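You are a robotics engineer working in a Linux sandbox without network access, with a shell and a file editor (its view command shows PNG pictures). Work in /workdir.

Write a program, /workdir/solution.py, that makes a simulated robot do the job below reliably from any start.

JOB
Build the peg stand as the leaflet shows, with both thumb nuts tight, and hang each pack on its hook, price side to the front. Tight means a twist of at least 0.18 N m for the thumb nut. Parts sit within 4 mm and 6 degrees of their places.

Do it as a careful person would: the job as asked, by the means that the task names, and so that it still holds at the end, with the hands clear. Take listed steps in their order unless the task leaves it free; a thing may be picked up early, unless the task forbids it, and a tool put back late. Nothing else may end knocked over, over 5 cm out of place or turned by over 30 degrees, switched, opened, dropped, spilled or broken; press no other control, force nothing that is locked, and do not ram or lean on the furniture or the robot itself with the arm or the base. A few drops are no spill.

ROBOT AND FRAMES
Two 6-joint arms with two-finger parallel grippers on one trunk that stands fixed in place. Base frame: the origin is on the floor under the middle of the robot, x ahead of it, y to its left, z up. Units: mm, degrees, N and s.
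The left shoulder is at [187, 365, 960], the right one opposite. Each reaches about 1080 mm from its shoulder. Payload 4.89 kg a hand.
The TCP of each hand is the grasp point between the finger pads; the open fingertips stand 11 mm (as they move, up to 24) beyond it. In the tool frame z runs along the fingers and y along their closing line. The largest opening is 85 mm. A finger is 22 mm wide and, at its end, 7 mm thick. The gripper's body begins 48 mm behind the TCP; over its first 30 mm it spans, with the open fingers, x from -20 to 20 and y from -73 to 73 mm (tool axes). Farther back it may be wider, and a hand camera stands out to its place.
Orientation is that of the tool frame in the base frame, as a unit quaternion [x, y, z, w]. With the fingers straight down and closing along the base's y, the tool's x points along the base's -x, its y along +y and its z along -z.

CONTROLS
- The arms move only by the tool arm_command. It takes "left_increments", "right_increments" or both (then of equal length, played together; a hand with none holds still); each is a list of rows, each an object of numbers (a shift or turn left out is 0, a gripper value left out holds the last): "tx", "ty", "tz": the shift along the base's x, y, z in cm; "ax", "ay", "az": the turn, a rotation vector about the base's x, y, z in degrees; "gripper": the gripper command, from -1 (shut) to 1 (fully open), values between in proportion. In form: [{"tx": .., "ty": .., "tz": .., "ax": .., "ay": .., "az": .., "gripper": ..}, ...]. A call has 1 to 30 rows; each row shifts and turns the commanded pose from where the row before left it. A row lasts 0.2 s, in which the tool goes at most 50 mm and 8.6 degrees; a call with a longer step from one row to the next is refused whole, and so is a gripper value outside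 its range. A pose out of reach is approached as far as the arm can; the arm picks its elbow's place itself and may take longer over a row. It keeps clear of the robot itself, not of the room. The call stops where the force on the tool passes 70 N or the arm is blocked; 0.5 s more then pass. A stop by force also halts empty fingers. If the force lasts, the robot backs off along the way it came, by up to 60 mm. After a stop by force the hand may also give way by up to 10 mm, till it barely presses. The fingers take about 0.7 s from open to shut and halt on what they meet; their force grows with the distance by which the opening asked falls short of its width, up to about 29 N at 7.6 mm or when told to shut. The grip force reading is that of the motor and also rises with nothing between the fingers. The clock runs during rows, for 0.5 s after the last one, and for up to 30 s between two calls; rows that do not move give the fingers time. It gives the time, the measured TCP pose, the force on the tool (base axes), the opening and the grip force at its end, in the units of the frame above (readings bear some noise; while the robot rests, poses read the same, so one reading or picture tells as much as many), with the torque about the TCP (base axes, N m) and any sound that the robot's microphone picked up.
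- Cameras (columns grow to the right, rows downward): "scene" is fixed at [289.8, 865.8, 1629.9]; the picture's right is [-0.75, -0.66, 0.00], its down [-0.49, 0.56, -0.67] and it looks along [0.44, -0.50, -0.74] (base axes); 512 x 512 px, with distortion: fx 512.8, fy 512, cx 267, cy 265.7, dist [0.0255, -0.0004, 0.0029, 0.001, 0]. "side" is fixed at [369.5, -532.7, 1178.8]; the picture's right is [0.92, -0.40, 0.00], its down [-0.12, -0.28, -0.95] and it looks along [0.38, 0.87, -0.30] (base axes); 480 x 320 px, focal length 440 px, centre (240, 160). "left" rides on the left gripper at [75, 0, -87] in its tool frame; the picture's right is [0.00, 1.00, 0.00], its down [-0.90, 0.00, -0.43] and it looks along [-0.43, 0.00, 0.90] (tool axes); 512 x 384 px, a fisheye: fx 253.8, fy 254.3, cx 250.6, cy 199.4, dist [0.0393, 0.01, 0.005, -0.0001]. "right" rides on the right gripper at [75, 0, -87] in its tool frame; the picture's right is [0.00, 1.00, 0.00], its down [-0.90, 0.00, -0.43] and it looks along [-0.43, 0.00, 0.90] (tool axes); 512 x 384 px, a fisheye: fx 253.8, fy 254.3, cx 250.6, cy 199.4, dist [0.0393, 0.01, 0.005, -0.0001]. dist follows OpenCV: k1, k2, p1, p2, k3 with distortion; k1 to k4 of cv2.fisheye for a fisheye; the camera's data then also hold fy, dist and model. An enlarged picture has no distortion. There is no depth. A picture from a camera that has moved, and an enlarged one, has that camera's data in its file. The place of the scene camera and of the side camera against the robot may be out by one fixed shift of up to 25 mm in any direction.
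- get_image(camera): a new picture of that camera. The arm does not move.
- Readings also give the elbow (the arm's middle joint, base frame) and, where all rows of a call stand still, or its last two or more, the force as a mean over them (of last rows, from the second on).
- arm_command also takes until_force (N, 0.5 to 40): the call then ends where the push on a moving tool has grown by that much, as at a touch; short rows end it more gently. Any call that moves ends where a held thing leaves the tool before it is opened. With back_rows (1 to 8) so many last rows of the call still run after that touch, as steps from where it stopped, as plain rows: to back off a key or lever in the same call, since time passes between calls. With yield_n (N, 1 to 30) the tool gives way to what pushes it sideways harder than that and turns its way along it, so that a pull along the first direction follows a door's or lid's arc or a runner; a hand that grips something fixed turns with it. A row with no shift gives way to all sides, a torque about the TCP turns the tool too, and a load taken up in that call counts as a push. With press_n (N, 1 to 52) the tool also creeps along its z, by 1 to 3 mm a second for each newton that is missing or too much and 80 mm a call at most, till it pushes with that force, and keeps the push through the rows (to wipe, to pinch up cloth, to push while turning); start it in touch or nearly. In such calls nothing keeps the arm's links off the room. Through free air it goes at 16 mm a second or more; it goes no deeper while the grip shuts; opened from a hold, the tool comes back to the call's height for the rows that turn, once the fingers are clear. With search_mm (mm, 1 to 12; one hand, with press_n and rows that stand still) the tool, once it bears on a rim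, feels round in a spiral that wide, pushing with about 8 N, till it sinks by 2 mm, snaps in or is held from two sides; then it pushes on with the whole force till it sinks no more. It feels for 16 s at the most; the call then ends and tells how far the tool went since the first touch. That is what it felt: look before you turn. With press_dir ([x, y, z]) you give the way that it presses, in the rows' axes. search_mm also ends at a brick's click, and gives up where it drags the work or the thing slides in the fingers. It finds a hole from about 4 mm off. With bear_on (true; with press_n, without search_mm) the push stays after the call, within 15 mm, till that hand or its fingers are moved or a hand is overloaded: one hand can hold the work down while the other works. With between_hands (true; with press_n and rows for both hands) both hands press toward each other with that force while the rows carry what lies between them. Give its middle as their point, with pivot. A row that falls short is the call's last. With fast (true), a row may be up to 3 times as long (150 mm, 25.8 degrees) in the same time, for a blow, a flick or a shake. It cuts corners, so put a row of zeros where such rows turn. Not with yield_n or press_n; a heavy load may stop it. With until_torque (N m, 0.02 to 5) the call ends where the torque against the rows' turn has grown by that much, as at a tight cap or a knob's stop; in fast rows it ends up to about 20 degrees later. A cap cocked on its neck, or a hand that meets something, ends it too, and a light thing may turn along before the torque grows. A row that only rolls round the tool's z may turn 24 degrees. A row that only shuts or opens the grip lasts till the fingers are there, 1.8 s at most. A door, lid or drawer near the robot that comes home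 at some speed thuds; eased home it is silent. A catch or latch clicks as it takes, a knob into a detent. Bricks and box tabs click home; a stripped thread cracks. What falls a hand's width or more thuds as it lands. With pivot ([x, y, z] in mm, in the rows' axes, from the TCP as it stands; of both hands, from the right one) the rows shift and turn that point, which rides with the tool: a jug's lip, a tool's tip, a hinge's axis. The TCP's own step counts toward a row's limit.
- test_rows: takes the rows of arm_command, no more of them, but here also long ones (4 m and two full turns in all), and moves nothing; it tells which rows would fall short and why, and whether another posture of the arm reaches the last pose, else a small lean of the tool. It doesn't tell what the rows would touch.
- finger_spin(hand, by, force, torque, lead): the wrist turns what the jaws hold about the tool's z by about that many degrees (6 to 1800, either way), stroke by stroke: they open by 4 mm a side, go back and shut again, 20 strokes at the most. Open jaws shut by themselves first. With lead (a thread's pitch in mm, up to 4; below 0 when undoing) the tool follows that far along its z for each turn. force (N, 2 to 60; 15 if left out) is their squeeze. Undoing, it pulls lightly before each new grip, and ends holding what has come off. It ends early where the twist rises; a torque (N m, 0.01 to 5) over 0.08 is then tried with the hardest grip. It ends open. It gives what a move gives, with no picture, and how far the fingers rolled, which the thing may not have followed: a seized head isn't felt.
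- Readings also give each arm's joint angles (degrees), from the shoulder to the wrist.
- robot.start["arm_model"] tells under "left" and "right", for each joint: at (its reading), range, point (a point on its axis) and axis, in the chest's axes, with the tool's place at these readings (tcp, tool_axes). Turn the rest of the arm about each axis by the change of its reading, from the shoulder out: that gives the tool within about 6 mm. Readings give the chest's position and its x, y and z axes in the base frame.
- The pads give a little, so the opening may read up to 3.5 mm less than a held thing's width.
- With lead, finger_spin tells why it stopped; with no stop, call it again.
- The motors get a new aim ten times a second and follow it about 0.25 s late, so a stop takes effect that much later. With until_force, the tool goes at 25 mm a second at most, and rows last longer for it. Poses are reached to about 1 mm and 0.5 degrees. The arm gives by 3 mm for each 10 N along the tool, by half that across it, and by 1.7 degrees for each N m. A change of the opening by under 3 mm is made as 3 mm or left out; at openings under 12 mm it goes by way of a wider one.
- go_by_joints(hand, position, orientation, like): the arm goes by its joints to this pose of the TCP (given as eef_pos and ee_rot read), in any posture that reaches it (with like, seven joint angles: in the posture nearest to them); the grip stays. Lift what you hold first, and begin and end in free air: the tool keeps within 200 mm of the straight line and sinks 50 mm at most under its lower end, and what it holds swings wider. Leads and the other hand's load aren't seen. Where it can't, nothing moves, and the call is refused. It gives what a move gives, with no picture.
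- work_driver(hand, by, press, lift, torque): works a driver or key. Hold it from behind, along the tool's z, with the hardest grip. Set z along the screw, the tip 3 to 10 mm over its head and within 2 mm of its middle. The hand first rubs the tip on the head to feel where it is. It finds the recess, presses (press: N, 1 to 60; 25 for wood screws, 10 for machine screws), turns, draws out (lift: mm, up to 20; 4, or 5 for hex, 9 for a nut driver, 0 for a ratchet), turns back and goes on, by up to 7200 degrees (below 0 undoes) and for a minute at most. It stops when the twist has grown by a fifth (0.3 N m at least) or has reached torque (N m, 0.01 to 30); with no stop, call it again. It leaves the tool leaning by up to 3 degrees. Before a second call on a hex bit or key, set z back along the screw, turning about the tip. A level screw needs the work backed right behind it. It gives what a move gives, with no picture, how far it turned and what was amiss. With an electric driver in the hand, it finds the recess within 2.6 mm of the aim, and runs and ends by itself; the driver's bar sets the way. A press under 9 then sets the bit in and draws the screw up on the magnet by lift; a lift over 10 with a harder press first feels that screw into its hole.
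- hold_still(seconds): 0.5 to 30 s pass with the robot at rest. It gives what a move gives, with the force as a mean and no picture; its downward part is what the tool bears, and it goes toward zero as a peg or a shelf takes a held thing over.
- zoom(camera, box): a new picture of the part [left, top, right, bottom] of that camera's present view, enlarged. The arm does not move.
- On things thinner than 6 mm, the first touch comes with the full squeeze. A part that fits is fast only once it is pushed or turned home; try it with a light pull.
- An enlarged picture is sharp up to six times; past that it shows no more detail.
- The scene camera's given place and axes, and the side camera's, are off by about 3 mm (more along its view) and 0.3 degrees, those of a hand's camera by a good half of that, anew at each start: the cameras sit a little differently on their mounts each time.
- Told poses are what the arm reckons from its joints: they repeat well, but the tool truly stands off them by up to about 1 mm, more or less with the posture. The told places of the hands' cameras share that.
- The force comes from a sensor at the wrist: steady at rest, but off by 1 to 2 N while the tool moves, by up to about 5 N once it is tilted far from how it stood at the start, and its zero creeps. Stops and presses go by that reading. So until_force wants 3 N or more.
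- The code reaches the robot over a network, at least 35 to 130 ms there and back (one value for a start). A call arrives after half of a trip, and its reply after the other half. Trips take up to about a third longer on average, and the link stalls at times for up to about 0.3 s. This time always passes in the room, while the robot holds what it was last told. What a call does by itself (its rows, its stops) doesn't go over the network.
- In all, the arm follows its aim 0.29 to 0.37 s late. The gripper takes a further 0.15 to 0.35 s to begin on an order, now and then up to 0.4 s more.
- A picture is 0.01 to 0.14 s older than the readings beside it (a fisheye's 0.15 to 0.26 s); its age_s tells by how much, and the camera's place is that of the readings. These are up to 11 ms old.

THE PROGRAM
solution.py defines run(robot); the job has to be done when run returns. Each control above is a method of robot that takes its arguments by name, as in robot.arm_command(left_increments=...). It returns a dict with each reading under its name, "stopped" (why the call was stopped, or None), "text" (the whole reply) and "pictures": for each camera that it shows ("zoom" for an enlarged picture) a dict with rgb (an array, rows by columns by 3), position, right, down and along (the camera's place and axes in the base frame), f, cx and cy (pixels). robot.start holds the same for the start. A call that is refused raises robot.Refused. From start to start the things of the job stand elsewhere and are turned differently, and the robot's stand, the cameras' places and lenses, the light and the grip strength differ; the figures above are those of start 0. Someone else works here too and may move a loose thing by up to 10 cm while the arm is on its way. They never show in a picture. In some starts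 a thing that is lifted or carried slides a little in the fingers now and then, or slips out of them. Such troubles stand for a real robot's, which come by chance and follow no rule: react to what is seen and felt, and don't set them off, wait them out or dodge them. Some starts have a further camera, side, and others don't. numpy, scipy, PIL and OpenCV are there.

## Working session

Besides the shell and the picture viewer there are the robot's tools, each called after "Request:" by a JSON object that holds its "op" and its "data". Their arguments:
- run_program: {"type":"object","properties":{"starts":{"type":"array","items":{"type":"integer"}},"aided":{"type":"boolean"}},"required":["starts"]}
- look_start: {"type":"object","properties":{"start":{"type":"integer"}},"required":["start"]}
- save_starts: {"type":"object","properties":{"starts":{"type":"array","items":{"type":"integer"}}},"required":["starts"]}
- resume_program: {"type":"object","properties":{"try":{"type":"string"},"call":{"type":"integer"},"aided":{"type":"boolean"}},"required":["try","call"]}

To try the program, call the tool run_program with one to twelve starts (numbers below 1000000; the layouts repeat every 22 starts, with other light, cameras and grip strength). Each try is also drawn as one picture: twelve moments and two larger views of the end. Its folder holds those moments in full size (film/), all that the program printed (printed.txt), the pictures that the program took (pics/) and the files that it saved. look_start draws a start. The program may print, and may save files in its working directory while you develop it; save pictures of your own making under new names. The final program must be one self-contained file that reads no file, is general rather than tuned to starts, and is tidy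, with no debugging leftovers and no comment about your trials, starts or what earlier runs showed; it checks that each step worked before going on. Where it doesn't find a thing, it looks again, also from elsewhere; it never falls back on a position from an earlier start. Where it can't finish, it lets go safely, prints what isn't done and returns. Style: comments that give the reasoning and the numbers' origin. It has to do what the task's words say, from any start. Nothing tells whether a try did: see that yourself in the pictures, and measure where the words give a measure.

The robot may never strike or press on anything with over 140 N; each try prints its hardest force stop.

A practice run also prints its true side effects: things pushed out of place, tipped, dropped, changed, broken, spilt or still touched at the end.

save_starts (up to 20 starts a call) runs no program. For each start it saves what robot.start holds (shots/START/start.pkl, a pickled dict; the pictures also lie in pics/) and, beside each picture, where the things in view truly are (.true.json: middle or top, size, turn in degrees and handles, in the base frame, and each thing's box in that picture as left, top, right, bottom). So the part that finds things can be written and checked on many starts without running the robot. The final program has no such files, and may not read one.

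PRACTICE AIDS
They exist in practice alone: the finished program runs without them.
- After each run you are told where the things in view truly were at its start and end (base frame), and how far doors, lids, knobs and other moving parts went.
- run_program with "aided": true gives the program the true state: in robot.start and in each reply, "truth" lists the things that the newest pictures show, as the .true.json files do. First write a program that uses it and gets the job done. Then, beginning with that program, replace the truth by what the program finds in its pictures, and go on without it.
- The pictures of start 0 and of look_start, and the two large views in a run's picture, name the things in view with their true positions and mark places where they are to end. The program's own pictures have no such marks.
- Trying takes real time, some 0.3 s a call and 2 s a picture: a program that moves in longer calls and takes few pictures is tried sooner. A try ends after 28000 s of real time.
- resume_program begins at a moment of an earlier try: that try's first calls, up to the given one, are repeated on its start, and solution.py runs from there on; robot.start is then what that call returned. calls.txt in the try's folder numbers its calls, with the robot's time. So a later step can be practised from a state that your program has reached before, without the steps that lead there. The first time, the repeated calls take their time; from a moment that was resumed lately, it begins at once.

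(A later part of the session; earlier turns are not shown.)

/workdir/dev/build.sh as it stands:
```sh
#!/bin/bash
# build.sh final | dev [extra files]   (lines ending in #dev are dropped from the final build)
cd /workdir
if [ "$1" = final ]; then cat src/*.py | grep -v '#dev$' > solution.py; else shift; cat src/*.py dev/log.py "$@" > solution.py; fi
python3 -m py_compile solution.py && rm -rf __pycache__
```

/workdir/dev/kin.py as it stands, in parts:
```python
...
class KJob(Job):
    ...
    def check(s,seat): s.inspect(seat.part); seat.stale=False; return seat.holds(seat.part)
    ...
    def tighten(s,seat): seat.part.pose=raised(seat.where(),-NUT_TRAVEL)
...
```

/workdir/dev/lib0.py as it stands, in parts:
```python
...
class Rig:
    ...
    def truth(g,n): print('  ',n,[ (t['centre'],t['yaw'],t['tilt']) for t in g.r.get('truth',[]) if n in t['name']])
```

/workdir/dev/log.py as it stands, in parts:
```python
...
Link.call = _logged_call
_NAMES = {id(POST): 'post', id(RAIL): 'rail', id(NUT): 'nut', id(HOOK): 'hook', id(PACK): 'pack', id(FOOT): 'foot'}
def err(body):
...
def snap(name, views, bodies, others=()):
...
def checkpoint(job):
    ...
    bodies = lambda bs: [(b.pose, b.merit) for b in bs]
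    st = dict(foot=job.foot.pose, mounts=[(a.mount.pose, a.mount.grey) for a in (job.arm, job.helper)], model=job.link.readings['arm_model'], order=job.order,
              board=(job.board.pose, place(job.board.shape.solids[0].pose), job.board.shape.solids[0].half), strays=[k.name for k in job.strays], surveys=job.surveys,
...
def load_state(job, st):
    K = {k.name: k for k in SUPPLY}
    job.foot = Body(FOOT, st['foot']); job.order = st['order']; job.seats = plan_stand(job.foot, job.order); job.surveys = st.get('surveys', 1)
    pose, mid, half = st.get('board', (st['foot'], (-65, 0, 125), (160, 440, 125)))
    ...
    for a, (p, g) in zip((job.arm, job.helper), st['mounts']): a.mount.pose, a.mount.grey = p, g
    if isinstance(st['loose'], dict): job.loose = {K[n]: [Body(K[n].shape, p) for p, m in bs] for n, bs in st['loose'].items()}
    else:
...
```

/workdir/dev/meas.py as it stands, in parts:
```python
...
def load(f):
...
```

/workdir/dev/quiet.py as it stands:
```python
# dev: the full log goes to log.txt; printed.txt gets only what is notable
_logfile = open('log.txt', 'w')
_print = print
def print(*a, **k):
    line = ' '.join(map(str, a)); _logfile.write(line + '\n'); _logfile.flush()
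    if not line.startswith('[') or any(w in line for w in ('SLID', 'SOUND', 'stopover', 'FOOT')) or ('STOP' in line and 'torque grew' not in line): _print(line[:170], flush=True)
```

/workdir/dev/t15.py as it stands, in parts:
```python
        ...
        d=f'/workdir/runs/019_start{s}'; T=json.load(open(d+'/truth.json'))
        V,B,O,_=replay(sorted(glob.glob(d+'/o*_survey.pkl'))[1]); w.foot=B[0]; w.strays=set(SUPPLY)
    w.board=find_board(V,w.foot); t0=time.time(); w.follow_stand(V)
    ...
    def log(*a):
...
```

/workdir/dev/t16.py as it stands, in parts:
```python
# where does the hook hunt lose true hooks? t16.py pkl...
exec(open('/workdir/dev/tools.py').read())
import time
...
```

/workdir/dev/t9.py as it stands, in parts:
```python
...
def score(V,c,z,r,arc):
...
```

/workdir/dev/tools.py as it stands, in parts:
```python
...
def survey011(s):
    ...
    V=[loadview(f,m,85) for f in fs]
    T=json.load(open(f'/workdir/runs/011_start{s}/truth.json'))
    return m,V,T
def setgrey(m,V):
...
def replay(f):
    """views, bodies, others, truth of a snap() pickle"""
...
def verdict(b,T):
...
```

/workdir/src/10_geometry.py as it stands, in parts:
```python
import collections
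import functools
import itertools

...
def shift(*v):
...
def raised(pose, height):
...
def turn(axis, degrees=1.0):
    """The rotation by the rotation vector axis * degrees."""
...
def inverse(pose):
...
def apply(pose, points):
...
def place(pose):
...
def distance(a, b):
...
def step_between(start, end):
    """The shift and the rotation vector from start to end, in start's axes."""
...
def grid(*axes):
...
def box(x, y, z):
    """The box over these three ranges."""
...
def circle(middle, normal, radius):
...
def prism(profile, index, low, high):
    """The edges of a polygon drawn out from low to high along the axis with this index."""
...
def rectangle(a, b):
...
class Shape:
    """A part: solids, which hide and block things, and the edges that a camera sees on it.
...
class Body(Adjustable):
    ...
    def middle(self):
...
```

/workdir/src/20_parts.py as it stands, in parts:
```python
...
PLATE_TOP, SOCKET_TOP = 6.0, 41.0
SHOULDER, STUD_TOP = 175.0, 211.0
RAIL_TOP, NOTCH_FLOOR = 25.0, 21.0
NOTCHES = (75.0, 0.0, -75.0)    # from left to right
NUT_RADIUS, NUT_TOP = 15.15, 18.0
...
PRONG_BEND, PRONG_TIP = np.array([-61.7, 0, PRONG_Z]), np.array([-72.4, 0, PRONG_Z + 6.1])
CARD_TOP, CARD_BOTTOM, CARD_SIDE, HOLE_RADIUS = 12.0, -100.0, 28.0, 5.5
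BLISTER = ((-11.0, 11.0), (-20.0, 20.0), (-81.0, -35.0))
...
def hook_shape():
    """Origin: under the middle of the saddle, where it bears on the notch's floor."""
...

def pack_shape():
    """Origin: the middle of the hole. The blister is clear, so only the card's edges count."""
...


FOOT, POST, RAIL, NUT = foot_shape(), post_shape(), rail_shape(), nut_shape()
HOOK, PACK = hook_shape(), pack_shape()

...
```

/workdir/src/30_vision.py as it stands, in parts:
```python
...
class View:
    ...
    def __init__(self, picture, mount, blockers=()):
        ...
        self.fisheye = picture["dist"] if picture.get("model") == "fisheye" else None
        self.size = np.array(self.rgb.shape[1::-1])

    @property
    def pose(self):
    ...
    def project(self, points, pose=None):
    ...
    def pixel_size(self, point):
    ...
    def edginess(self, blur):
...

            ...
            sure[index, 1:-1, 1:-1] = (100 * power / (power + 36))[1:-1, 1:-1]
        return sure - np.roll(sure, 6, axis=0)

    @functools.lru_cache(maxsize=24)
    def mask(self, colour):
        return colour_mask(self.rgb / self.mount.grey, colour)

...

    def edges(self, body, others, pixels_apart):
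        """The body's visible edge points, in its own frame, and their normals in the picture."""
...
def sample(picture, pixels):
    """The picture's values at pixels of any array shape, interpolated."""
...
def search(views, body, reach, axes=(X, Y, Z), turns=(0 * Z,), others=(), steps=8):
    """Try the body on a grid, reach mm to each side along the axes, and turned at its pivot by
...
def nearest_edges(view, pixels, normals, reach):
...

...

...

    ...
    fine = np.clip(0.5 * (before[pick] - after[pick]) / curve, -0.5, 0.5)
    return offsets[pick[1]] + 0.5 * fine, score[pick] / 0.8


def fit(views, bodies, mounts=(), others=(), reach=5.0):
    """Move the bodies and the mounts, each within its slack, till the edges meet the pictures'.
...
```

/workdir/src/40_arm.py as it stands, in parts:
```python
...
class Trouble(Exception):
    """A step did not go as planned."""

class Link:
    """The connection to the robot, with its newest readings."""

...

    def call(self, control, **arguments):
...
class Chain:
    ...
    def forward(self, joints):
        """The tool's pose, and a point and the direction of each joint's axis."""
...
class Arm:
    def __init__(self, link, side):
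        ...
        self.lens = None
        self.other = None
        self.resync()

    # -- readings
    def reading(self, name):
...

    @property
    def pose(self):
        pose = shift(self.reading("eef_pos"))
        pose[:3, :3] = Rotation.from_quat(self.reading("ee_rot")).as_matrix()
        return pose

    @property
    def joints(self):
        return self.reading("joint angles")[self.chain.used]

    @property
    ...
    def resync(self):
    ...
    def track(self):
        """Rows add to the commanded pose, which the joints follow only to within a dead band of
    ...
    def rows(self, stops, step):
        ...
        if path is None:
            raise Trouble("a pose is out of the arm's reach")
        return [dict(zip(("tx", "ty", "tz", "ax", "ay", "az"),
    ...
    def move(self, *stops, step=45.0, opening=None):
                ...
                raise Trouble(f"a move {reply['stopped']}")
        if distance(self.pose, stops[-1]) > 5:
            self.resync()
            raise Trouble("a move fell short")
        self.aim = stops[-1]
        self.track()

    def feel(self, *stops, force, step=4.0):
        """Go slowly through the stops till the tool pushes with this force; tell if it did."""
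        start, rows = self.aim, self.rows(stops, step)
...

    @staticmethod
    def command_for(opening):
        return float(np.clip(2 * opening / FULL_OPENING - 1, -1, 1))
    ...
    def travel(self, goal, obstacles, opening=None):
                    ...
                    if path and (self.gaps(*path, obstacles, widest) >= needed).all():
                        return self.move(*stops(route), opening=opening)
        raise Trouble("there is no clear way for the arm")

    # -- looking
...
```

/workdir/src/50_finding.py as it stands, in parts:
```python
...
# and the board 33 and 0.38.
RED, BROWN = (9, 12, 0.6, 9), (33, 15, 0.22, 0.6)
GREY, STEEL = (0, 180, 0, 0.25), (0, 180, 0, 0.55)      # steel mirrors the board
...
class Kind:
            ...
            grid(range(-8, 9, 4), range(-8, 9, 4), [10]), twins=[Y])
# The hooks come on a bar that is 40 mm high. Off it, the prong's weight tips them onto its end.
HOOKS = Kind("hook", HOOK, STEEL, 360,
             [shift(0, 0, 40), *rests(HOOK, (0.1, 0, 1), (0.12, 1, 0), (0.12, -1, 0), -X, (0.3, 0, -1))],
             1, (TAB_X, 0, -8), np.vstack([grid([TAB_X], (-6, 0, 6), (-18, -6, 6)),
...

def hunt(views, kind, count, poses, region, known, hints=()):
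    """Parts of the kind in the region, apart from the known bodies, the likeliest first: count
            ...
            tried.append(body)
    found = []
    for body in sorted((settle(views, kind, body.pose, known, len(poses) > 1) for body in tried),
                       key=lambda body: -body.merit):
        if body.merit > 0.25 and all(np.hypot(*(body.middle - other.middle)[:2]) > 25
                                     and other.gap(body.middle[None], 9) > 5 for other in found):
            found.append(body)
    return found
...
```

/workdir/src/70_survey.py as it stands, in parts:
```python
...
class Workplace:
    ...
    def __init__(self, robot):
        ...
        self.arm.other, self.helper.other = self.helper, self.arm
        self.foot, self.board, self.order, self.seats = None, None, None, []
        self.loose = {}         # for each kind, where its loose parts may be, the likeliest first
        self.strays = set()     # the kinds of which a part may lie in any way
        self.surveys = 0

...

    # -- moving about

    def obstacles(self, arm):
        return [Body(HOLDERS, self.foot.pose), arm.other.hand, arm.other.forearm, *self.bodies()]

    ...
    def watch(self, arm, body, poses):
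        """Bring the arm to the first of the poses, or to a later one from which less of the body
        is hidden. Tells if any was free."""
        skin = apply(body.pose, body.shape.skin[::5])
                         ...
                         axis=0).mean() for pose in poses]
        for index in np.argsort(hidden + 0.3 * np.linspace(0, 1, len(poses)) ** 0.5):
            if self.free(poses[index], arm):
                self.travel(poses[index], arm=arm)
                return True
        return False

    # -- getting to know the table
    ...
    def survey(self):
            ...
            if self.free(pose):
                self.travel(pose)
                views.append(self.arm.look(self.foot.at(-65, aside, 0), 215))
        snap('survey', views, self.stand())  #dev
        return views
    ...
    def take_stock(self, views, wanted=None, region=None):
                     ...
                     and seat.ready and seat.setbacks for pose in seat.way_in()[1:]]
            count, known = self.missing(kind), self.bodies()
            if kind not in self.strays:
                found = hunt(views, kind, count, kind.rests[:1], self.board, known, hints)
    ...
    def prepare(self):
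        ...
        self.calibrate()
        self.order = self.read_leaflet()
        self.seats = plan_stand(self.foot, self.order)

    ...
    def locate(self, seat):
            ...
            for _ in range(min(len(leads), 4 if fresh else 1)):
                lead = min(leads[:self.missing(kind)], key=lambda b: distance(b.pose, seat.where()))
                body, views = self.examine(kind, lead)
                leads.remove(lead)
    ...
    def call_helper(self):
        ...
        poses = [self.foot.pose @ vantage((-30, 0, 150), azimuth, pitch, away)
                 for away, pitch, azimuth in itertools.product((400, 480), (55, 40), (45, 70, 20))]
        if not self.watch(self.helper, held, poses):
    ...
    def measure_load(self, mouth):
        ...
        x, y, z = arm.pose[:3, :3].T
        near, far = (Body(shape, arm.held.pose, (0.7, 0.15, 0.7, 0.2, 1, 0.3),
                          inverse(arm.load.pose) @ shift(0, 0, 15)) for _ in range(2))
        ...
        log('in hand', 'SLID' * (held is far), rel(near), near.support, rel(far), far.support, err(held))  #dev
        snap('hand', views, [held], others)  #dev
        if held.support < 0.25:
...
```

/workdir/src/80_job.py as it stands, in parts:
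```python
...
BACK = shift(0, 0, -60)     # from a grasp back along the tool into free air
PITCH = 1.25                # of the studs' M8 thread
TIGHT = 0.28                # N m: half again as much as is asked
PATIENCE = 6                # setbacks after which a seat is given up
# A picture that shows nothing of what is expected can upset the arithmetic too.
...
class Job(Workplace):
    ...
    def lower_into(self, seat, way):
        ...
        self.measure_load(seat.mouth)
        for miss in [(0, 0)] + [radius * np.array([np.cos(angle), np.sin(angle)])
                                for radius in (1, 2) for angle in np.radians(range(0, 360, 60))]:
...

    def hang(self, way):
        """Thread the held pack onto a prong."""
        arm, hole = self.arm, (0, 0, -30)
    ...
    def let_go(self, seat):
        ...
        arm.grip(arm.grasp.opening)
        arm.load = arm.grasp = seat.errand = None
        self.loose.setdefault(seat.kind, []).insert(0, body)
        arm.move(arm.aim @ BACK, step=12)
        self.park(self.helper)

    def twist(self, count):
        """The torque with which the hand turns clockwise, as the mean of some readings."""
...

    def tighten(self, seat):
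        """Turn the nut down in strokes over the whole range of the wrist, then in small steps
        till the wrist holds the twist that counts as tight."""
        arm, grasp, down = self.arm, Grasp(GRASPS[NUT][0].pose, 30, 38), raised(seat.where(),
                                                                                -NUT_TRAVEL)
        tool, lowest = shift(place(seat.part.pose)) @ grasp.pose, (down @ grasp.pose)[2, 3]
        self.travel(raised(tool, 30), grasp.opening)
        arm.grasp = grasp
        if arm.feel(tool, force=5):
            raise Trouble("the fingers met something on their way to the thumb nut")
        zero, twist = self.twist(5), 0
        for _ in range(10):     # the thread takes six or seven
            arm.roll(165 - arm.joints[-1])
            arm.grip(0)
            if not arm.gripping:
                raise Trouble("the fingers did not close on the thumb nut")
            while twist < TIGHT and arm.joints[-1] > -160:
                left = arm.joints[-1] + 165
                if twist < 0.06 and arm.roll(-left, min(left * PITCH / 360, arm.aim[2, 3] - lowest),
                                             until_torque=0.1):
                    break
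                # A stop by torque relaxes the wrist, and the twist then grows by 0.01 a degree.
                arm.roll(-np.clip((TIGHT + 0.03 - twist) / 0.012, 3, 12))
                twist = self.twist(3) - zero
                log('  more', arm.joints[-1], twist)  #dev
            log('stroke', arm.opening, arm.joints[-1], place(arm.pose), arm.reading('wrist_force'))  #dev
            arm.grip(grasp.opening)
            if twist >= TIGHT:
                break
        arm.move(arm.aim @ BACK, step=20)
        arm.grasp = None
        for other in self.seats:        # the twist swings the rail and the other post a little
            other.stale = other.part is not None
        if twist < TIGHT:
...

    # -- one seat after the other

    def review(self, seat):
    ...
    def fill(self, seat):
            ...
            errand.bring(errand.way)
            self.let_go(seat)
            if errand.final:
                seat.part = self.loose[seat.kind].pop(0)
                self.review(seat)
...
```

```bash
cd /workdir && python3 - <<'E'
import re
def sub(f,a,b,n=1):
    s=open(f).read(); assert s.count(a)>=1,(f,a); open(f,'w').write(s.replace(a,b,n))
sub('src/10_geometry.py','import collections\n','import collections\nimport copy\n')
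sub('src/20_parts.py','''def pack_shape():''','''def bar_shape():
    """The wooden bar on which the hooks come. Origin: the middle of its top."""
    outline = (-3, 3), (-95, 95)
    return Shape([box(*outline, (-BAR_HEIGHT, 0))], prism(rectangle(*outline), 2, -BAR_HEIGHT, 0))


def pack_shape():''')
sub('src/20_parts.py','HOOK, PACK = hook_shape(), pack_shape()','HOOK, BAR, PACK = hook_shape(), bar_shape(), pack_shape()')
sub('src/20_parts.py','CARD_TOP, CARD_BOTTOM','BAR_HEIGHT = 40.0\nCARD_TOP, CARD_BOTTOM')
sub('src/30_vision.py','''        self.size = np.array(self.rgb.shape[1::-1])
''','''        self.size = np.array(self.rgb.shape[1::-1])
        self.unclaimed = True
''')
sub('src/30_vision.py','''        return sure - np.roll(sure, 6, axis=0)
''','''        return (sure - np.roll(sure, 6, axis=0)) * self.unclaimed

    def blind_to(self, bodies):
        """The same view without the edges of these bodies, so that no other can claim them."""
        claimed = np.zeros(self.rgb.shape[:2], np.uint8)
        for body in bodies:
            points = apply(body.pose, self.edges(body, [b for b in bodies if b is not body], 3)[0])
            for point, pixel in zip(points, np.round(self.project(points)).astype(int)):
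                cv2.circle(claimed, pixel, round(2.5 / self.pixel_size(point)), 1, -1)
        view = copy.copy(self)
        view.unclaimed = claimed == 0
        return view
''')
sub('src/50_finding.py','RED, BROWN = (9, 12, 0.6, 9), (33, 15, 0.22, 0.6)','RED, WOOD, BROWN = (9, 12, 0.6, 9), (38, 8, 0.58, 1.2), (33, 15, 0.22, 0.6)')
sub('src/50_finding.py','''# The hooks come on a bar that is 40 mm high. Off it, the prong's weight tips them onto its end.
HOOKS = Kind("hook", HOOK, STEEL, 360,
             [shift(0, 0, 40), *rests(HOOK, (0.1, 0, 1), (0.12, 1, 0), (0.12, -1, 0), -X, (0.3, 0, -1))],''','''BARS = Kind("bar", BAR, WOOD, 180, rests(BAR, Z), 0.2, (0, 37, -20),
            grid([0], range(-90, 91, 10), [-20]))
# Off its bar, the prong's weight tips a hook onto its end.
HOOKS = Kind("hook", HOOK, STEEL, 360,
             [shift(0, 0, BAR_HEIGHT),
              *rests(HOOK, (0.1, 0, 1), (0.12, 1, 0), (0.12, -1, 0), -X, (0.3, 0, -1))],''')
s=open('src/50_finding.py').read()
a=s.index('def hunt('); b=s.index('    found = []\n    for body in sorted((settle')
s=s[:a]+'''def shortlist(views, shape, poses, known, count):
    """Those of the poses that match all views best once they are shifted a little, no two alike."""
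    picked = []
    for body in sorted((Body(shape, pose) for pose in poses),
                       key=lambda body: -search(views, body, 7, others=known, steps=3)):
        skin = apply(body.pose, shape.skin)
        if all(np.linalg.norm(skin - apply(pose, shape.skin), axis=1).mean() > 8 for pose in picked):
            picked.append(body.pose)
    return picked[:count]


def hunt(views, kind, count, poses, region, known, hints=()):
    """Parts of the kind in the region, apart from the known bodies, the likeliest first: count
    of them should be there, resting in one of the poses or near one of the hints."""
    blind = [view.blind_to(known) for view in views]
    ranked = sorted((lead for view in blind for lead in leads(view, kind, poses, region, known)),
                    key=lambda lead: -lead[0])[:100 + 50 * len(poses)]
    tried = (shortlist(blind, kind.shape, hints, known, 2 * count + 2)
             + shortlist(blind, kind.shape, [pose for _, pose in ranked], known,
                         2 * count + 3 + len(poses)))
'''+s[b:]
s=s.replace('''for body in sorted((settle(views, kind, body.pose, known, len(poses) > 1) for body in tried),''','''for body in sorted((settle(views, kind, pose, known, len(poses) > 1) for pose in tried),''')
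open('src/50_finding.py','w').write(s)
E
cat > dev/t17.py <<'E'
# bar + hook hunts on saved surveys: t17.py nominal|later|fallen
exec(open('/workdir/dev/tools.py').read())
import time
def data(mode):
    if mode=='nominal':
        for s in range(12):
            if not os.path.exists(f'runs/011_start{s}/truth.json'): continue
            m,V,T=survey011(s); V=V[:6]; foot=Body(FOOT,shift(860,370,749),(3,3,3,.1,.1,1)); fit(V,[foot],[m],reach=6); setgrey(m,V)
            yield s,V,[foot],[t for t in T if 'hook' in t['name']]
    if mode=='later':
        for f in sorted(glob.glob('runs/020_*/o*survey.pkl')):
            if 'o0016' in f: continue
            V,B,O,T=replay(f); n=sum(b.shape is HOOK for b in B)
            if n==3: continue
            T=[dict(name='display hook',centre=[861,y,781],tilt=1) for y in (745,670,595)[:3-n]]
            if 'o0729' in f: T[1]=dict(name='display hook',centre=[798,393,770],tilt=8)
            if 'o0776' in f: T[1]=dict(name='display hook',centre=[698,330,764],tilt=8)
            yield f[5:],V,B,T
    if mode=='fallen':
        for f in sorted(glob.glob('runs/019_*/truth.json')):
            d=os.path.dirname(f); T=json.load(open(f))
            for g in sorted(glob.glob(d+'/o*_survey.pkl'))[1:2]:
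                V,B,O,_=replay(g); yield g[5:],V,B,[t for t in T if 'hook' in t['name']]
mode=sys.argv[1]; part=sys.argv[2:] and int(sys.argv[2])
for i,(name,V,B,T) in enumerate(data(mode)):
    if sys.argv[2:] and i%2!=part: continue
    t0=time.time(); board=find_board(V,B[0]); known=list(B)
    bars=hunt(V,BARS,1,BARS.rests,board,known); t1=time.time()
    hints=[bar.pose@shift(0,y,0)@turn(Z,yaw) for bar in bars[:1] for y in range(-90,91,12) for yaw in (0,180)]
    stray=mode=='fallen' or any(t['tilt']>3 for t in T)
    F=hunt(V,HOOKS,len(T),HOOKS.rests if stray else HOOKS.rests[:1],board,known,hints)
    print(name,'bar',[(place(b.pose).round().tolist(),round(float(b.merit),2)) for b in bars[:2]],'%.0f+%.0fs'%(t1-t0,time.time()-t1),len(T),*['| '+verdict(b,T) for b in F[:5]],flush=True)
E
export OMP_NUM_THREADS=1; (python3 dev/t17.py nominal > /tmp/1.txt 2>&1 &  python3 dev/t17.py later > /tmp/2.txt 2>&1; wait); cat /tmp/1.txt /tmp/2.txt
```

```text
1 bar [([895.0, 656.0, 790.0], 0.71)] 5+20s 3 | m0.65 e6.7 t0/1 | m0.55 e2.5 t1/1 | m0.40 e193.0 t1/1 | m0.36 e10.0 t0/1 | m0.35 e366.4 t1/1
2 bar [([896.0, 655.0, 788.0], 0.7)] 5+21s 3 | m0.67 e5.7 t0/1 | m0.57 e1.7 t0/1 | m0.48 e5.9 t0/1 | m0.43 e187.8 t0/1 | m0.42 e354.5 t2/1
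3 bar [([894.0, 656.0, 790.0], 0.67)] 5+20s 3 | m0.60 e4.6 t0/1 | m0.50 e1.3 t1/1 | m0.44 e0.8 t1/1 | m0.42 e199.9 t2/1 | m0.35 e470.4 t0/1
5 bar [([895.0, 654.0, 789.0], 0.73)] 4+18s 3 | m0.67 e6.2 t0/1 | m0.57 e1.6 t1/1 | m0.50 e2.3 t1/1 | m0.41 e57.7 t1/1 | m0.36 e368.5 t2/1
6 bar [([895.0, 654.0, 789.0], 0.71)] 5+19s 3 | m0.65 e7.0 t0/1 | m0.54 e3.6 t1/1 | m0.48 e5.2 t1/1 | m0.38 e442.3 t3/1 | m0.35 e70.4 t0/1
7 bar [([895.0, 655.0, 790.0], 0.75)] 5+20s 3 | m0.73 e1.7 t0/1 | m0.58 e1.3 t1/1 | m0.52 e2.3 t1/1 | m0.40 e148.4 t0/1 | m0.34 e441.7 t6/1
9 bar [([895.0, 655.0, 787.0], 0.72)] 6+20s 3 | m0.67 e7.1 t0/1 | m0.56 e1.1 t1/1 | m0.46 e3.4 t1/1 | m0.41 e57.3 t1/1 | m0.37 e618.5 t0/1
10 bar [([894.0, 655.0, 790.0], 0.68)] 5+19s 3 | m0.64 e5.0 t0/1 | m0.54 e2.2 t0/1 | m0.45 e1.3 t1/1 | m0.43 e280.3 t2/1 | m0.35 e654.6 t1/1
020_start1/o0450_survey.pkl bar [([896.0, 655.0, 790.0], 0.76)] 5+20s 2 | m0.59 e5.2 t1/1 | m0.48 e6.5 t1/1 | m0.38 e533.8 t4/1 | m0.33 e90.3 t1/1 | m0.31 e82.0 t1/1
020_start1/o0505_survey.pkl bar [([895.0, 655.0, 791.0], 0.77)] 6+20s 1 | m0.61 e2.2 t1/1 | m0.38 e68.6 t1/1 | m0.32 e551.2 t2/1 | m0.29 e783.8 t1/1
020_start22/o0622_survey.pkl bar [([895.0, 654.0, 790.0], 0.77)] 6+19s 1 | m0.47 e4.3 t1/1 | m0.34 e609.6 t1/1 | m0.33 e161.4 t0/1 | m0.26 e642.9 t1/1
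020_start3/o0163_survey.pkl bar [([896.0, 654.0, 790.0], 0.68)] 5+21s 3 | m0.57 e4.1 t0/1 | m0.55 e3.5 t1/1 | m0.45 e4.2 t0/1 | m0.42 e520.0 t0/1 | m0.39 e67.9 t0/1
020_start3/o0211_survey.pkl bar [([895.0, 654.0, 791.0], 0.68)] 5+20s 3 | m0.58 e1.5 t1/1 | m0.52 e2.4 t0/1 | m0.48 e2.0 t1/1 | m0.37 e67.4 t0/1 | m0.36 e311.3 t11/1
020_start3/o0729_survey.pkl bar [([895.0, 654.0, 790.0], 0.74)] 6+84s 2 | m0.62 e1.7 t7/8 | m0.45 e3.5 t1/1 | m0.36 e434.1 t90/8 | m0.34 e70.0 t21/1 | m0.34 e244.1 t0/8
020_start3/o0776_survey.pkl bar [([896.0, 654.0, 790.0], 0.74)] 5+73s 2 | m0.66 e2.3 t6/8 | m0.45 e4.3 t0/1 | m0.42 e440.6 t83/8 | m0.37 e391.3 t17/8 | m0.29 e264.9 t90/8
020_start3/o0833_survey.pkl bar [([895.0, 654.0, 790.0], 0.73)] 5+14s 1 | m0.56 e2.6 t1/1 | m0.33 e61.1 t1/1 | m0.31 e706.9 t1/1 | m0.27 e595.3 t1/1 | m0.26 e724.8 t0/1
020_start3/o0937_survey.pkl bar [([895.0, 654.0, 790.0], 0.75)] 4+12s 1 | m0.45 e2.6 t1/1 | m0.38 e648.6 t1/1 | m0.34 e592.7 t8/1 | m0.28 e762.7 t0/1 | m0.27 e820.2 t1/1
020_start3/o0976_survey.pkl bar [([896.0, 654.0, 790.0], 0.73)] 4+12s 1 | m0.44 e5.0 t1/1 | m0.31 e161.6 t0/1 | m0.30 e528.0 t1/1 | m0.30 e618.6 t0/1
020_start3/o1017_survey.pkl bar [([895.0, 654.0, 790.0], 0.75)] 4+12s 1 | m0.53 e2.7 t1/1 | m0.32 e60.3 t0/1 | m0.29 e713.6 t1/1
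020_start3/o1054_survey.pkl bar [([895.0, 654.0, 791.0], 0.75)] 4+13s 1 | m0.47 e2.9 t1/1 | m0.37 e770.1 t1/1 | m0.35 e591.1 t0/1 | m0.31 e61.1 t0/1 | m0.28 e763.6 t1/1
020_start6/o0333_survey.pkl bar [([896.0, 655.0, 790.0], 0.78)] 4+14s 2 | m0.59 e4.0 t1/1 | m0.43 e4.6 t1/1 | m0.41 e667.1 t1/1 | m0.40 e517.7 t6/1 | m0.35 e574.0 t1/1
020_start6/o0380_survey.pkl bar [([895.0, 655.0, 790.0], 0.77), ([871.0, 30.0, 775.0], 0.34)] 4+12s 1 | m0.58 e4.5 t0/1 | m0.33 e59.4 t0/1 | m0.32 e804.0 t0/1 | m0.27 e648.9 t1/1
```

```bash
cd /workdir && cat > dev/sub.py <<'E'
def sub(f,a,b,n=1):
    f='/workdir/src/'+[g for g in __import__('os').listdir('/workdir/src') if g.startswith(f)][0]
    s=open(f).read(); assert s.count(a)>=1,(f,a); assert n!=1 or s.count(a)==1,('ambiguous',f,a); open(f,'w').write(s.replace(a,b))
def cut(f,a,b,new):
    f='/workdir/src/'+[g for g in __import__('os').listdir('/workdir/src') if g.startswith(f)][0]
    s=open(f).read(); i=s.index(a); j=s.index(b,i); open(f,'w').write(s[:i]+new+s[j:])
E
python3 - <<'E'
exec(open('/workdir/dev/sub.py').read())
sub('20','(-3, 3), (-95, 95)','(-3, 3), (-110, 110)')
sub('30','self.unclaimed = True','self.unclaimed = np.ones(self.rgb.shape[:2], np.uint8)')
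sub('30','''        return (sure - np.roll(sure, 6, axis=0)) * self.unclaimed
''','''        return (sure - np.roll(sure, 6, axis=0)) * self.unclaimed.astype(np.int8)
''')
cut('30','        claimed = np.zeros','\n    @functools.lru_cache(maxsize=24)','''        view = copy.copy(self)
        view.unclaimed = self.unclaimed.copy()
        for body in bodies:
            points = apply(body.pose, self.edges(body, [b for b in bodies if b is not body], 3)[0])
            for point, pixel in zip(points, np.round(self.project(points)).astype(int)):
                cv2.circle(view.unclaimed, pixel, round(2.5 / self.pixel_size(point)), 0, -1)
        return view
''')
sub('30','''    return offsets[pick[1]] + 0.5 * fine, score[pick] / 0.8
''','''    return offsets[pick[1]] + 0.5 * fine, score[pick] / 0.8 * sample(view.unclaimed, pixels)[:, 0]
''')
sub('50','''    blind = [view.blind_to(known) for view in views]
    ranked = sorted((lead for view in blind for''','''    views = [view.blind_to(known) for view in views]
    ranked = sorted((lead for view in views for''')
sub('50','shortlist(blind,','shortlist(views,',2)
E
sed -i 's/range(-90,91,12)/range(-96,97,12)/' dev/t17.py
export OMP_NUM_THREADS=1; (python3 dev/t17.py nominal > /tmp/1.txt 2>&1 &  python3 dev/t17.py fallen > /tmp/2.txt 2>&1; wait); cat /tmp/1.txt /tmp/2.txt
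```

```text
1 bar [([895.0, 671.0, 790.0], 0.73)] 4+13s 3 | m0.65 e3.2 t0/1 | m0.54 e2.5 t1/1 | m0.43 e2.6 t1/1 | m0.40 e193.0 t1/1 | m0.35 e366.4 t1/1
2 bar [([896.0, 670.0, 788.0], 0.73)] 3+12s 3 | m0.67 e6.4 t0/1 | m0.57 e1.6 t2/1 | m0.49 e5.4 t0/1 | m0.42 e354.8 t2/1 | m0.39 e58.2 t0/1
3 bar [([894.0, 670.0, 790.0], 0.69)] 3+14s 3 | m0.59 e2.4 t0/1 | m0.50 e1.3 t1/1 | m0.44 e2.8 t1/1 | m0.41 e200.4 t2/1 | m0.35 e470.4 t0/1
5 bar [([895.0, 669.0, 789.0], 0.75)] 4+14s 3 | m0.67 e6.2 t0/1 | m0.57 e1.6 t1/1 | m0.50 e2.3 t1/1 | m0.42 e57.6 t1/1 | m0.36 e368.5 t2/1
6 bar [([895.0, 669.0, 789.0], 0.72)] 4+12s 3 | m0.62 e7.9 t0/1 | m0.54 e3.6 t1/1 | m0.48 e3.7 t1/1 | m0.38 e442.3 t3/1 | m0.34 e389.3 t1/1
7 bar [([895.0, 670.0, 790.0], 0.77)] 3+15s 3 | m0.73 e2.0 t0/1 | m0.58 e1.2 t1/1 | m0.53 e4.3 t0/1 | m0.43 e57.8 t0/1 | m0.40 e148.4 t0/1
9 bar [([895.0, 670.0, 787.0], 0.75)] 4+12s 3 | m0.67 e7.1 t0/1 | m0.56 e1.0 t1/1 | m0.47 e0.5 t1/1 | m0.37 e618.5 t0/1 | m0.35 e225.4 t0/1
10 bar [([894.0, 670.0, 790.0], 0.69)] 3+15s 3 | m0.64 e5.0 t0/1 | m0.54 e2.3 t0/1 | m0.44 e6.5 t1/1 | m0.43 e280.3 t2/1 | m0.35 e654.6 t1/1
019_start22/o0142_survey.pkl bar [([895.0, 669.0, 791.0], 0.74)] 5+79s 3 | m0.59 e2.9 t89/90 | m0.57 e2.0 t89/90 | m0.50 e4.2 t0/1 | m0.39 e119.5 t6/90 | m0.36 e427.7 t162/90
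019_start26/o0136_survey.pkl bar [([896.0, 670.0, 790.0], 0.72)] 4+70s 3 | m0.54 e5.1 t1/1 | m0.53 e2.1 t9/9 | m0.48 e3.2 t0/1 | m0.43 e90.1 t1/9 | m0.34 e432.0 t164/9
019_start27/o0136_survey.pkl bar [([896.0, 668.0, 791.0], 0.7)] 5+71s 3 | m0.57 e0.7 t5/1 | m0.56 e3.5 t9/14 | m0.54 e465.0 t90/14 | m0.47 e4.9 t1/1 | m0.43 e67.2 t9/1
019_start31/o0145_survey.pkl bar [([896.0, 671.0, 791.0], 0.77)] 4+77s 3 | m0.61 e4.8 t92/90 | m0.49 e6.3 t1/1 | m0.41 e197.7 t4/105 | m0.39 e33.1 t3/105 | m0.36 e479.7 t163/105
019_start32/o0145_survey.pkl bar [([896.0, 669.0, 789.0], 0.78)] 5+86s 3 | m0.64 e2.9 t163/162 | m0.56 e5.1 t0/1 | m0.34 e447.0 t4/8 | m0.33 e484.6 t17/8 | m0.31 e57.9 t1/1
019_start33/o0145_survey.pkl bar [([895.0, 670.0, 789.0], 0.8)] 4+77s 3 | m0.54 e3.6 t1/1 | m0.51 e3.6 t91/90 | m0.40 e132.1 t1/90 | m0.39 e20.0 t164/74 | m0.38 e175.6 t89/74
```

```bash
cd /workdir && grep -v "settle\|  more\|helper\|stock [ogb]" runs/020_start22/log.txt | cut -c1-250 | sed -n '/^\[606/,$p' | head -30
```

```text
[606 1054s] check middle hook True [ 0.1  0.5  1.  -0.1 -0.4 -0.1] [825.1 369.1 943.3] m0.62 s0.71 t0/2 err[-0.9 -0.9  0.3]
[606 1054s] checkpoint
[610 1063s] examined hook [847.9 -36.1 769.2] m0.11 s0.21 t1/2 err[  21.9 -406.1 -173.8]
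[622 1099s] stock hook STRAY [833.6 514.3 772.9] m0.35 s0.45 t11/2 err[   7.6   71.3 -170.1]; [882.1 457.3 767.2] m0.33 s0.40 t0/2 err[  56.1   14.3 -175.8]; [894.7 588.4 800.4] m0.32 s0.40 t0/1 err[  33.7 -156.6   19.4]; [849.4 -37.3 758.2] m0.29 s0
[626 1137s] examined hook [834.7 517.8 763.1] m0.17 s0.24 t11/2 err[   8.7   74.8 -179.9]
[631 1179s] examined hook [874.8 495.3 751.1] m0.36 s0.49 t27/2 err[  48.8   52.3 -191.9]
[635 1208s] examined hook [882.5 503.5 740.1] m0.08 s0.14 t27/2 err[  56.5   60.5 -202.9]
[639 1234s] examined hook [951.2 560.5 759.5] m0.28 s0.29 t164/1 err[  90.2 -184.5  -21.5]
[643 1266s] examined hook [850.1 -26.4 753.8] m0.15 s0.19 t163/2 err[  24.1 -396.4 -189.2]
right hook: no hook is to be seen
[644 1290s] recover [808.6  -2.5 869.5]r[ 48.1 133.  -17.3] 16.60 False [([861, 745, 781], -90.0, 1), ([826, 370, 943], -90.0, 2), ([826, 443, 943], -90.0, 2)]
[644 1290s] checkpoint
[648 1296s] check rail True [-0.1 -1.1  0.9 -0.  -0.5 -0. ] [858.8 368.4 942.7] m0.65 s0.75 t0/0 err[-0.2 -0.6  0.7]
[652 1302s] examined hook [943.2 282.3 742.2] m0.49 s0.53 t81/2 err[ 117.2  -87.7 -200.8]
[656 1345s] examined hook [942.8 281.4 742. ] m0.05 s0.05 t81/2 err[ 116.8  -88.6 -201. ]
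right hook: there is no clear way for the arm
[657 1371s] recover [943.2 306.  863.8]r[113.3 113.3 -25.5] 16.60 False [([861, 745, 781], -90.0, 1), ([826, 370, 943], -90.0, 2), ([826, 443, 943], -90.0, 2)]
[657 1371s] checkpoint
right hook: there is no clear way for the arm
[658 1377s] recover [943.2 306.  863.8]r[113.3 113.3 -25.5] 16.60 False [([861, 745, 781], -90.0, 1), ([826, 370, 943], -90.0, 2), ([826, 443, 943], -90.0, 2)]
[658 1377s] checkpoint
right hook: there is no clear way for the arm
[659 1383s] recover [943.2 306.  863.8]r[113.3 113.3 -25.5] 16.60 False [([861, 745, 781], -90.0, 1), ([826, 370, 943], -90.0, 2), ([826, 443, 943], -90.0, 2)]
[659 1383s] checkpoint
right hook: there is no clear way for the arm
[660 1389s] recover [943.2 306.  863.8]r[113.3 113.3 -25.5] 16.60 False [([861, 745, 781], -90.0, 1), ([826, 370, 943], -90.0, 2), ([826, 443, 943], -90.0, 2)]
[660 1389s] checkpoint
right hook: there is no clear way for the arm
[661 1396s] recover [943.2 306.  863.8]r[113.3 113.3 -25.5] 16.60 False [([861, 745, 781], -90.0, 1), ([826, 370, 943], -90.0, 2), ([826, 443, 943], -90.0, 2)]
[661 1396s] checkpoint
```

```bash
cd /workdir && python3 - <<'E'
exec(open('/workdir/dev/sub.py').read())
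# ---- arm
cut('40','    @property\n    def forearm','\n    # -- moving','''    @property
    def limbs(self):
        """The arm up to the hand, with 25 mm to spare for the other arm. The upper arm runs beside
        the plane of the forearm, and is half again as thick."""
        _, (_, shoulder, elbow, *wrist, _), axes = self.chain.forward(self.joints)
        points = [elbow, *wrist, apply(self.pose, -200 * Z)]
        upper = rod(shoulder, elbow + axes[1] * np.dot(shoulder - elbow, axes[1]), 1.5 * LIMB + 25)
        return Body(Shape([upper, *(rod(*pair, LIMB + 25) for pair in itertools.pairwise(points))],
                          spacing=80), np.eye(4))
''')
sub('70','arm.other.forearm','arm.other.limbs')
sub('40','''        self.other = None
        self.resync()''','''        self.other = None
        self.trail = []         # the stops of the last travel
        self.resync()''')
cut('40','        if distance(self.pose, stops[-1]) > 5:','\n    def feel','''        self.arrive(stops[-1])
        self.track()

    def arrive(self, goal):
        """The robot ends a move early, and says nothing, where the arms would meet."""
        if distance(self.pose, goal) > 5:
            self.resync()
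            raise Trouble("a move fell short")
        self.aim = goal
''')
sub('40','''            self.aim = stops[-1]
            return False''','''            self.arrive(stops[-1])
            return False''')
sub('40','''                        return self.move(*stops(route), opening=opening)
        raise Trouble("there is no clear way for the arm")
''','''                        self.trail = [self.aim, *stops(route)]
                        return self.move(*stops(route), opening=opening)
        if not self.trail or distance(self.aim, self.trail[-1]) > 5:
            raise Trouble("there is no clear way for the arm")
        # Out of a tight spot there is still the way by which the hand came in.
        trail, self.trail = self.trail, []
        self.move(*trail[-2::-1])
        return self.travel(goal, obstacles, opening)
''')
sub('40','''    @staticmethod
    def command_for''','''    def twist(self, torque):
        """Screw on what is between the fingers, with the hardest grip, for a third of a turn at
        the most. Tells if it took this torque. The fingers end open."""
        reply = self.link.call("finger_spin", hand=self.side, by=120, force=60, torque=torque,
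                               lead=PITCH)
        self.resync()
        return "rose to the torque" in (reply["stopped"] or "")

    @staticmethod
    def command_for''')
sub('20','SHOULDER, STUD_TOP = 175.0, 211.0\n','SHOULDER, STUD_TOP = 175.0, 211.0\nPITCH = 1.25                # of the studs\' M8 thread\n')
# ---- finding
sub('50','''        if body.merit > 0.25 and all(np.hypot(*(body.middle - other.middle)[:2]) > 25
                                     and other.gap(body.middle[None], 9) > 5 for other in found):
''','''        # The table is 9 mm under the board, and a survey tells heights to about 7 mm.
        sunk = region.pose[2, 3] - apply(body.pose, kind.shape.skin)[:, 2].min()
        if body.merit > 0.25 and sunk < 16 and all(
                np.hypot(*(body.middle - other.middle)[:2]) > 25
                and other.gap(body.middle[None], 9) > 5 for other in found):
''')
# ---- survey
sub('70','self.foot, self.board, self.order, self.seats = None, None, None, []','self.foot, self.board, self.bars, self.seats = None, None, [], []')
sub('70','''        for index in np.argsort(hidden + 0.3 * np.linspace(0, 1, len(poses)) ** 0.5):
            if self.free(poses[index], arm):
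                self.travel(poses[index], arm=arm)
                return True
        return False
''','''        ranked = (poses[i] for i in np.argsort(hidden + 0.3 * np.linspace(0, 1, len(poses)) ** 0.5))
        for pose in itertools.islice((pose for pose in ranked if self.free(pose, arm)), 3):
            with contextlib.suppress(NoWay):
                self.travel(pose, arm=arm)
                return True
        return False
''')
sub('70','Tells if any was free.','Tells if it got to any.')
sub('10','import copy\n','import contextlib\nimport copy\n')
sub('40','''class Link:''','''class NoWay(Trouble):
    """A move was not begun, since it leads out of reach or into something."""


class Link:''')
sub('40','raise Trouble("a pose is out of the arm\'s reach")','raise NoWay("a pose is out of the arm\'s reach")',2)
sub('40','raise Trouble("there is no clear way','raise NoWay("there is no clear way')
sub('70','''                self.travel(pose)
                views.append(self.arm.look(self.foot.at(-65, aside, 0), 215))''','''                self.travel(pose)
                self.arm.grip(FULL_OPENING)     # out of the camera's way
                views.append(self.arm.look(self.foot.at(-65, aside, 0), 215))''')
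sub('70','''            count, known = self.missing(kind), self.bodies()
''','''            if kind is HOOKS:       # they mirror the board and hardly show, but their bar does
                hints += [bar.pose @ shift(0, y, 0) @ turn(Z, yaw) for bar in self.bars[:1]
                          for y in range(-96, 97, 12) for yaw in (0, 180)]
            count, known = self.missing(kind), self.bodies()
''')
sub('70','''        self.loose = {}
        for kind in filter''','''        self.loose = {}
        self.bars = self.bars or hunt(views, BARS, 1, BARS.rests, self.board, self.stand())
        for kind in filter''')
sub('70','''        self.order = self.read_leaflet()
        self.seats = plan_stand(self.foot, self.order)''','''        self.seats = plan_stand(self.foot, self.read_leaflet())''')
sub('70','''                lead = min(leads[:self.missing(kind)], key=lambda b: distance(b.pose, seat.where()))
''','''                lead = min((lead for lead in leads[:self.missing(kind)] if lead.merit > SURE),
                           key=lambda lead: distance(lead.pose, seat.where()), default=leads[0])
''')
sub('70','(400, 480), (55, 40), (45, 70, 20))','(400, 480), (55, 40), (45, 70))')
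cut('70','        near, far = (Body(shape','        snap(\'hand\'','''
        def fitted(pose):
            body = Body(shape, pose, (0.7, 0.15, 0.7, 0.2, 1, 0.3), pivot)
            for reach in (8, 4):
                fit(views, [body], others=others, reach=reach)
            return body

        pivot = inverse(arm.load.pose) @ shift(0, 0, 15)    # amid the pads
        far = Body(shape, arm.held.pose, pivot=pivot)
        views = [self.helper.look(far.middle, shape.radius + 25), arm.look(far.at(*mouth), 60)]
        # From one turn to the next, the far end of the load moves by 3 mm.
        step = np.degrees(3 / (np.linalg.norm(far.middle - place(arm.pose)) + shape.radius))
        search(views, far, 12, (x, z), np.outer(step * np.arange(-6, 7), y), others, 8)
        search(views, far, 3, (x, z), np.outer(step / 3 * np.arange(-3, 4), y), others, 6)
        sagged = [shift(depth * (y[2] * y - Z)) @ arm.held.pose for depth in (2.5, 5, 7.5)]
        near, slid = fitted(arm.held.pose), max(map(fitted, [far.pose, *sagged]),
                                                key=lambda body: body.support)
        # A slide is believed only where it fits clearly better than none.
        held = slid if slid.support > near.support + 0.04 else near
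        rel = lambda b: step_between(arm.pose @ arm.load.pose @ b.pivot, b.pose @ b.pivot)[[0, 2, 4]]  #dev
        log('in hand', 'SLID' * bool(held is slid and np.abs(rel(slid) - rel(near)).max() > 1.5), rel(near), near.support, rel(slid), slid.support, err(held))  #dev
''')
# ---- job
sub('80','''PITCH = 1.25                # of the studs' M8 thread
TIGHT = 0.28                # N m: half again as much as is asked
''','''# N m: the twist that is tried on a nut, about as much as the fingers hold, and the twist that it
# then has to withstand, a tenth more than is asked.
FIRM, TIGHT = 0.3, 0.2
''')
cut('80','        for miss in [(0, 0)]','\n    def hang','''
        def peck(miss):
            """Press the load down this far aside; tell how far it stays above its place."""
            target = shift(*miss, 0) @ home
            arm.move(self.holding_at(raised(target, seat.entry + 3)), step=10)
            if not arm.feel(self.holding_at(raised(target, -4)), force=5, step=2.5):
                raise Trouble(f"the {seat.name} meets nothing where it should sit")
            log('peck', np.array(miss, float), arm.held.pose[2, 3] - home[2, 3], arm.reading('wrist_force'))  #dev
            return arm.held.pose[2, 3] - home[2, 3]

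        short = {}
        for miss in [(0, 0)] + [(radius * np.cos(angle), radius * np.sin(angle))
                                for radius in (1, 2) for angle in np.radians(range(0, 360, 60))]:
            short[miss] = peck(miss)
            if short[miss] < seat.play:
                return
        # It may have slid in the fingers unseen. If it goes in deep enough to stay there, it is
        # let go, and the look at it afterwards decides.
        if peck(min(short, key=short.get)) > seat.entry - 18:
            raise Trouble(f"the {seat.name} does not go home")
''')
sub('80','''        arm.load = arm.grasp = seat.errand = None
''','''        arm.load = arm.grasp = seat.errand = None
        body.merit = 1.0
''')
cut('80','    def twist(self, count)','\n    # -- one seat','''    def tighten(self, seat):
        """Run the nut down in strokes over the whole range of the wrist, then twist it tight."""
        arm, grasp, down = self.arm, Grasp(GRASPS[NUT][0].pose, 30, 38), raised(seat.where(),
                                                                                -NUT_TRAVEL)
        tool, lowest = shift(place(seat.part.pose)) @ grasp.pose, (down @ grasp.pose)[2, 3]
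        self.travel(raised(tool, 30), grasp.opening)
        arm.grasp = grasp
        if arm.feel(tool, force=5):
            raise Trouble("the fingers met something on their way to the thumb nut")
        for _ in range(10):     # the thread takes six or seven
            arm.roll(165 - arm.joints[-1])
            arm.grip(0)
            if not arm.gripping:
                raise Trouble("the fingers did not close on the thumb nut")
            runs_free = arm.roll(-330, min(PITCH * 330 / 360, arm.aim[2, 3] - lowest), until_torque=0.1)
            log('stroke', arm.opening, arm.joints[-1], place(arm.pose), arm.reading('wrist_force'), arm.reading('grasp_force'))  #dev
            arm.grip(grasp.opening)
            if not runs_free:
                firm = arm.twist(FIRM)  #dev
                tight = arm.twist(TIGHT)
                log('twist', firm, tight, arm.joints[-1], arm.opening)  #dev
                if tight:
                    break
        else:
            raise Trouble(f"the {seat.name} does not get tight")
        arm.move(arm.aim @ BACK, step=20)
        arm.grasp = None
        for other in self.seats:        # the twist swings the rail and the other post a little
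            other.stale = other.part is not None
        seat.part.pose = down
        if not self.check(seat) or seat.part.pose[2, 3] > down[2, 3] + 3:
            raise Trouble(f"the {seat.name} is not down on the rail")
''')
sub('80','''                firm = arm.twist(FIRM)  #dev
''','''                arm.twist(FIRM)
''')
sub('80',"log('twist', firm, tight","log('twist', tight")
sub('80','''            self.let_go(seat)
            self.loose = {}
''','''            self.let_go(seat)
''')
E
sed -i "s/order=job.order,/order=[s.kind.name.split()[0] for s in job.seats[-3:]], bars=[b.pose for b in job.bars],/; s/job.foot = Body(FOOT, st\['foot'\]); job.order = st\['order'\]; job.seats = plan_stand(job.foot, job.order)/job.foot = Body(FOOT, st['foot']); job.bars = [Body(BAR, p) for p in st.get('bars', [])]; job.seats = plan_stand(job.foot, st['order'])/; s/id(FOOT): 'foot'}/id(FOOT): 'foot', id(BAR): 'bar'}/" dev/log.py
sed -i "s/job.loose = {K\[n\]: \[Body(K\[n\].shape, p) for p, m in bs\]/job.loose = {K[n]: [_merited(Body(K[n].shape, p), m) for p, m in bs]/" dev/log.py
cat >> dev/log.py <<'E'
def _merited(b, m):
    b.merit = m
    return b
E
grep -n "order\b" dev/kin.py dev/t15.py; dev/build.sh dev dev/quiet.py; sed -n 1,74p dev/kin.py
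```

```text
# kinematic stand-in for the robot: checks planning and routes without vision
exec(open('/workdir/dev/tools.py').read())
import time
def trace(e):
    if not isinstance(e,Trouble): raise e
def checkpoint(j): pass
def fallen(s): return ''
LOG=[]
def log(*a):
    if a[0]=='plan': LOG.append(f"{a[1][:4]}g{a[2]}/{a[3]:.0f}")
class Fake:
    class Refused(Exception): pass
    def __init__(s,n):
        s.start={k:v for k,v in pickle.load(open(f'/workdir/shots/{n}/start.pkl','rb')).items() if k!='pictures'}; s.r=dict(s.start); s.job=None; s.rows=0
    def arm_command(s,**kw):
        for arm in (s.job.arm,s.job.helper):
            rows=kw.get(arm.side+'_increments')
            if not rows: continue
            pose,j=arm.pose,arm.joints
            for r in rows:
                g=lambda *k:np.array([r.get(x,0) for x in k]); p=place(pose)+10*g('tx','ty','tz'); pose=turn(g('ax','ay','az'))@pose; pose[:3,3]=p
                j=arm.chain.solve(pose,j); s.rows+=1
                assert j is not None
                if 'gripper' in r: s.r[arm.side+'_width']=max((r['gripper']+1)*42.5, arm.grasp.width if arm.grasp else 0)
            J=np.array(s.r[arm.side+'_joint angles'],float); J[arm.chain.used]=j
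            s.r.update({arm.side+'_eef_pos':place(pose),arm.side+'_ee_rot':Rotation.from_matrix(pose[:3,:3]).as_quat(),arm.side+'_joint angles':J})
        return dict(s.r,stopped=None)
Arm.look=lambda *a:None
def fit(*a,**k): return 1
class KJob(Job):
    def locate(s,seat):
        b=s.loose[seat.kind][0] if seat.kind in s.strays else min(s.loose[seat.kind],key=lambda b:distance(b.pose,seat.where()))
        s.loose[seat.kind].remove(b); s.loose[seat.kind].insert(0,b); return b,s.inspect(b)
    def check(s,seat): s.inspect(seat.part); seat.stale=False; return seat.holds(seat.part)
    def measure_load(s,m): pass
    def call_helper(s):
        poses=[s.foot.pose@vantage((-30,0,150),az,p,a) for a,p,az in itertools.product((400,480),(55,40),(45,70,20))]
        if not s.watch(s.helper,s.arm.held,poses): raise Trouble('no helper place')
        LOG.append('h%d'%np.argmin([distance(p,s.helper.pose) for p in poses]))
    def lower_into(s,seat,way):
        s.travel(s.holding_at(way[0])); s.call_helper(); s.arm.move(s.holding_at(way[-1]))
    def set_down(s,way): s.travel(s.holding_at(way[0])); s.arm.move(s.holding_at(way[-1]))
    def tighten(s,seat): seat.part.pose=raised(seat.where(),-NUT_TRAVEL)
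def world(n,upto=0):
    f=Fake(n); j=f.job=KJob(f); j.foot=Body(FOOT,shift(860,370,749)); j.seats=plan_stand(j.foot,('orange','green','blue'))
    B=lambda k,*p:Body(k.shape,shift(*p))
    j.loose={POSTS:[B(POSTS,710,610,749),B(POSTS,710,700,749)],RAILS:[B(RAILS,690,420,749)],NUTS:[B(NUTS,715,130,749),B(NUTS,715,45,749)],
      HOOKS:[B(HOOKS,895,y,789) for y in (595,670,745)],**{PACKS[c]:[B(PACKS[c],855,y,849)] for c,y in (('blue',155),('orange',68),('green',-19))}}
    for s in j.seats[:upto]:
        s.part=Body(s.kind.shape,raised(s.where(),-NUT_TRAVEL*(s.kind is NUTS))); s.done=True; j.loose[s.kind].pop(0)
    j.park(j.helper); j.park(j.arm)
    return j
def attempt_seat(j,seat):
    LOG.clear(); t=time.time()
    try: j.fill(seat); r='ok'
    except Trouble as e: r='FAIL '+str(e)
    return f"{r} {' '.join(LOG)} {time.time()-t:.0f}s"
if __name__=='__main__':
    if sys.argv[1]=='nominal':
        for n in sys.argv[2:]:
            j=world(n); print(n,*[attempt_seat(j,s)+' |' for s in j.seats],flush=True)
    else:   # seat indices, count, seed
        rng=np.random.default_rng(int(sys.argv[3]))
        for i in range(int(sys.argv[2])):
            k=int(rng.choice([int(v) for v in sys.argv[1].split(',')])); j=world(rng.integers(12),k); seat=j.seats[k]; kind=seat.kind
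            rests_={POST:rests(POST,X),RAIL:rests(RAIL,Z,-Z,X),NUT:rests(NUT,Z,-Z,-Z,X),HOOK:HOOKS.rests[1:],PACK:rests(PACK,-X,X,-X,X,Y,-Y)}[kind.shape]
            src=j.loose[kind].pop(0)
            for _ in range(999):
                ri=rng.integers(len(rests_)); p=place(src.pose)+rng.uniform(0,1)*(place(seat.where())-place(src.pose))+rng.normal(0,50,3)-(30,0,0)
                pose=shift(*p[:2],749)@turn(Z,rng.uniform(0,360))@rests_[ri]
                if j.foot.gap(apply(pose,kind.shape.skin),1)<0.5: pose=raised(pose,6.2)
                if 640<p[0]<920 and all(o.gap(apply(pose,kind.shape.skin),1)>0.1 for o in j.bodies()): break
            j.loose[kind].insert(0,Body(kind.shape,pose)); j.strays.add(kind)
            print(i,seat.name,'rest',ri,p[:2].astype(int),'z',axis_of(pose,2).round(1),attempt_seat(j,seat),flush=True)
```

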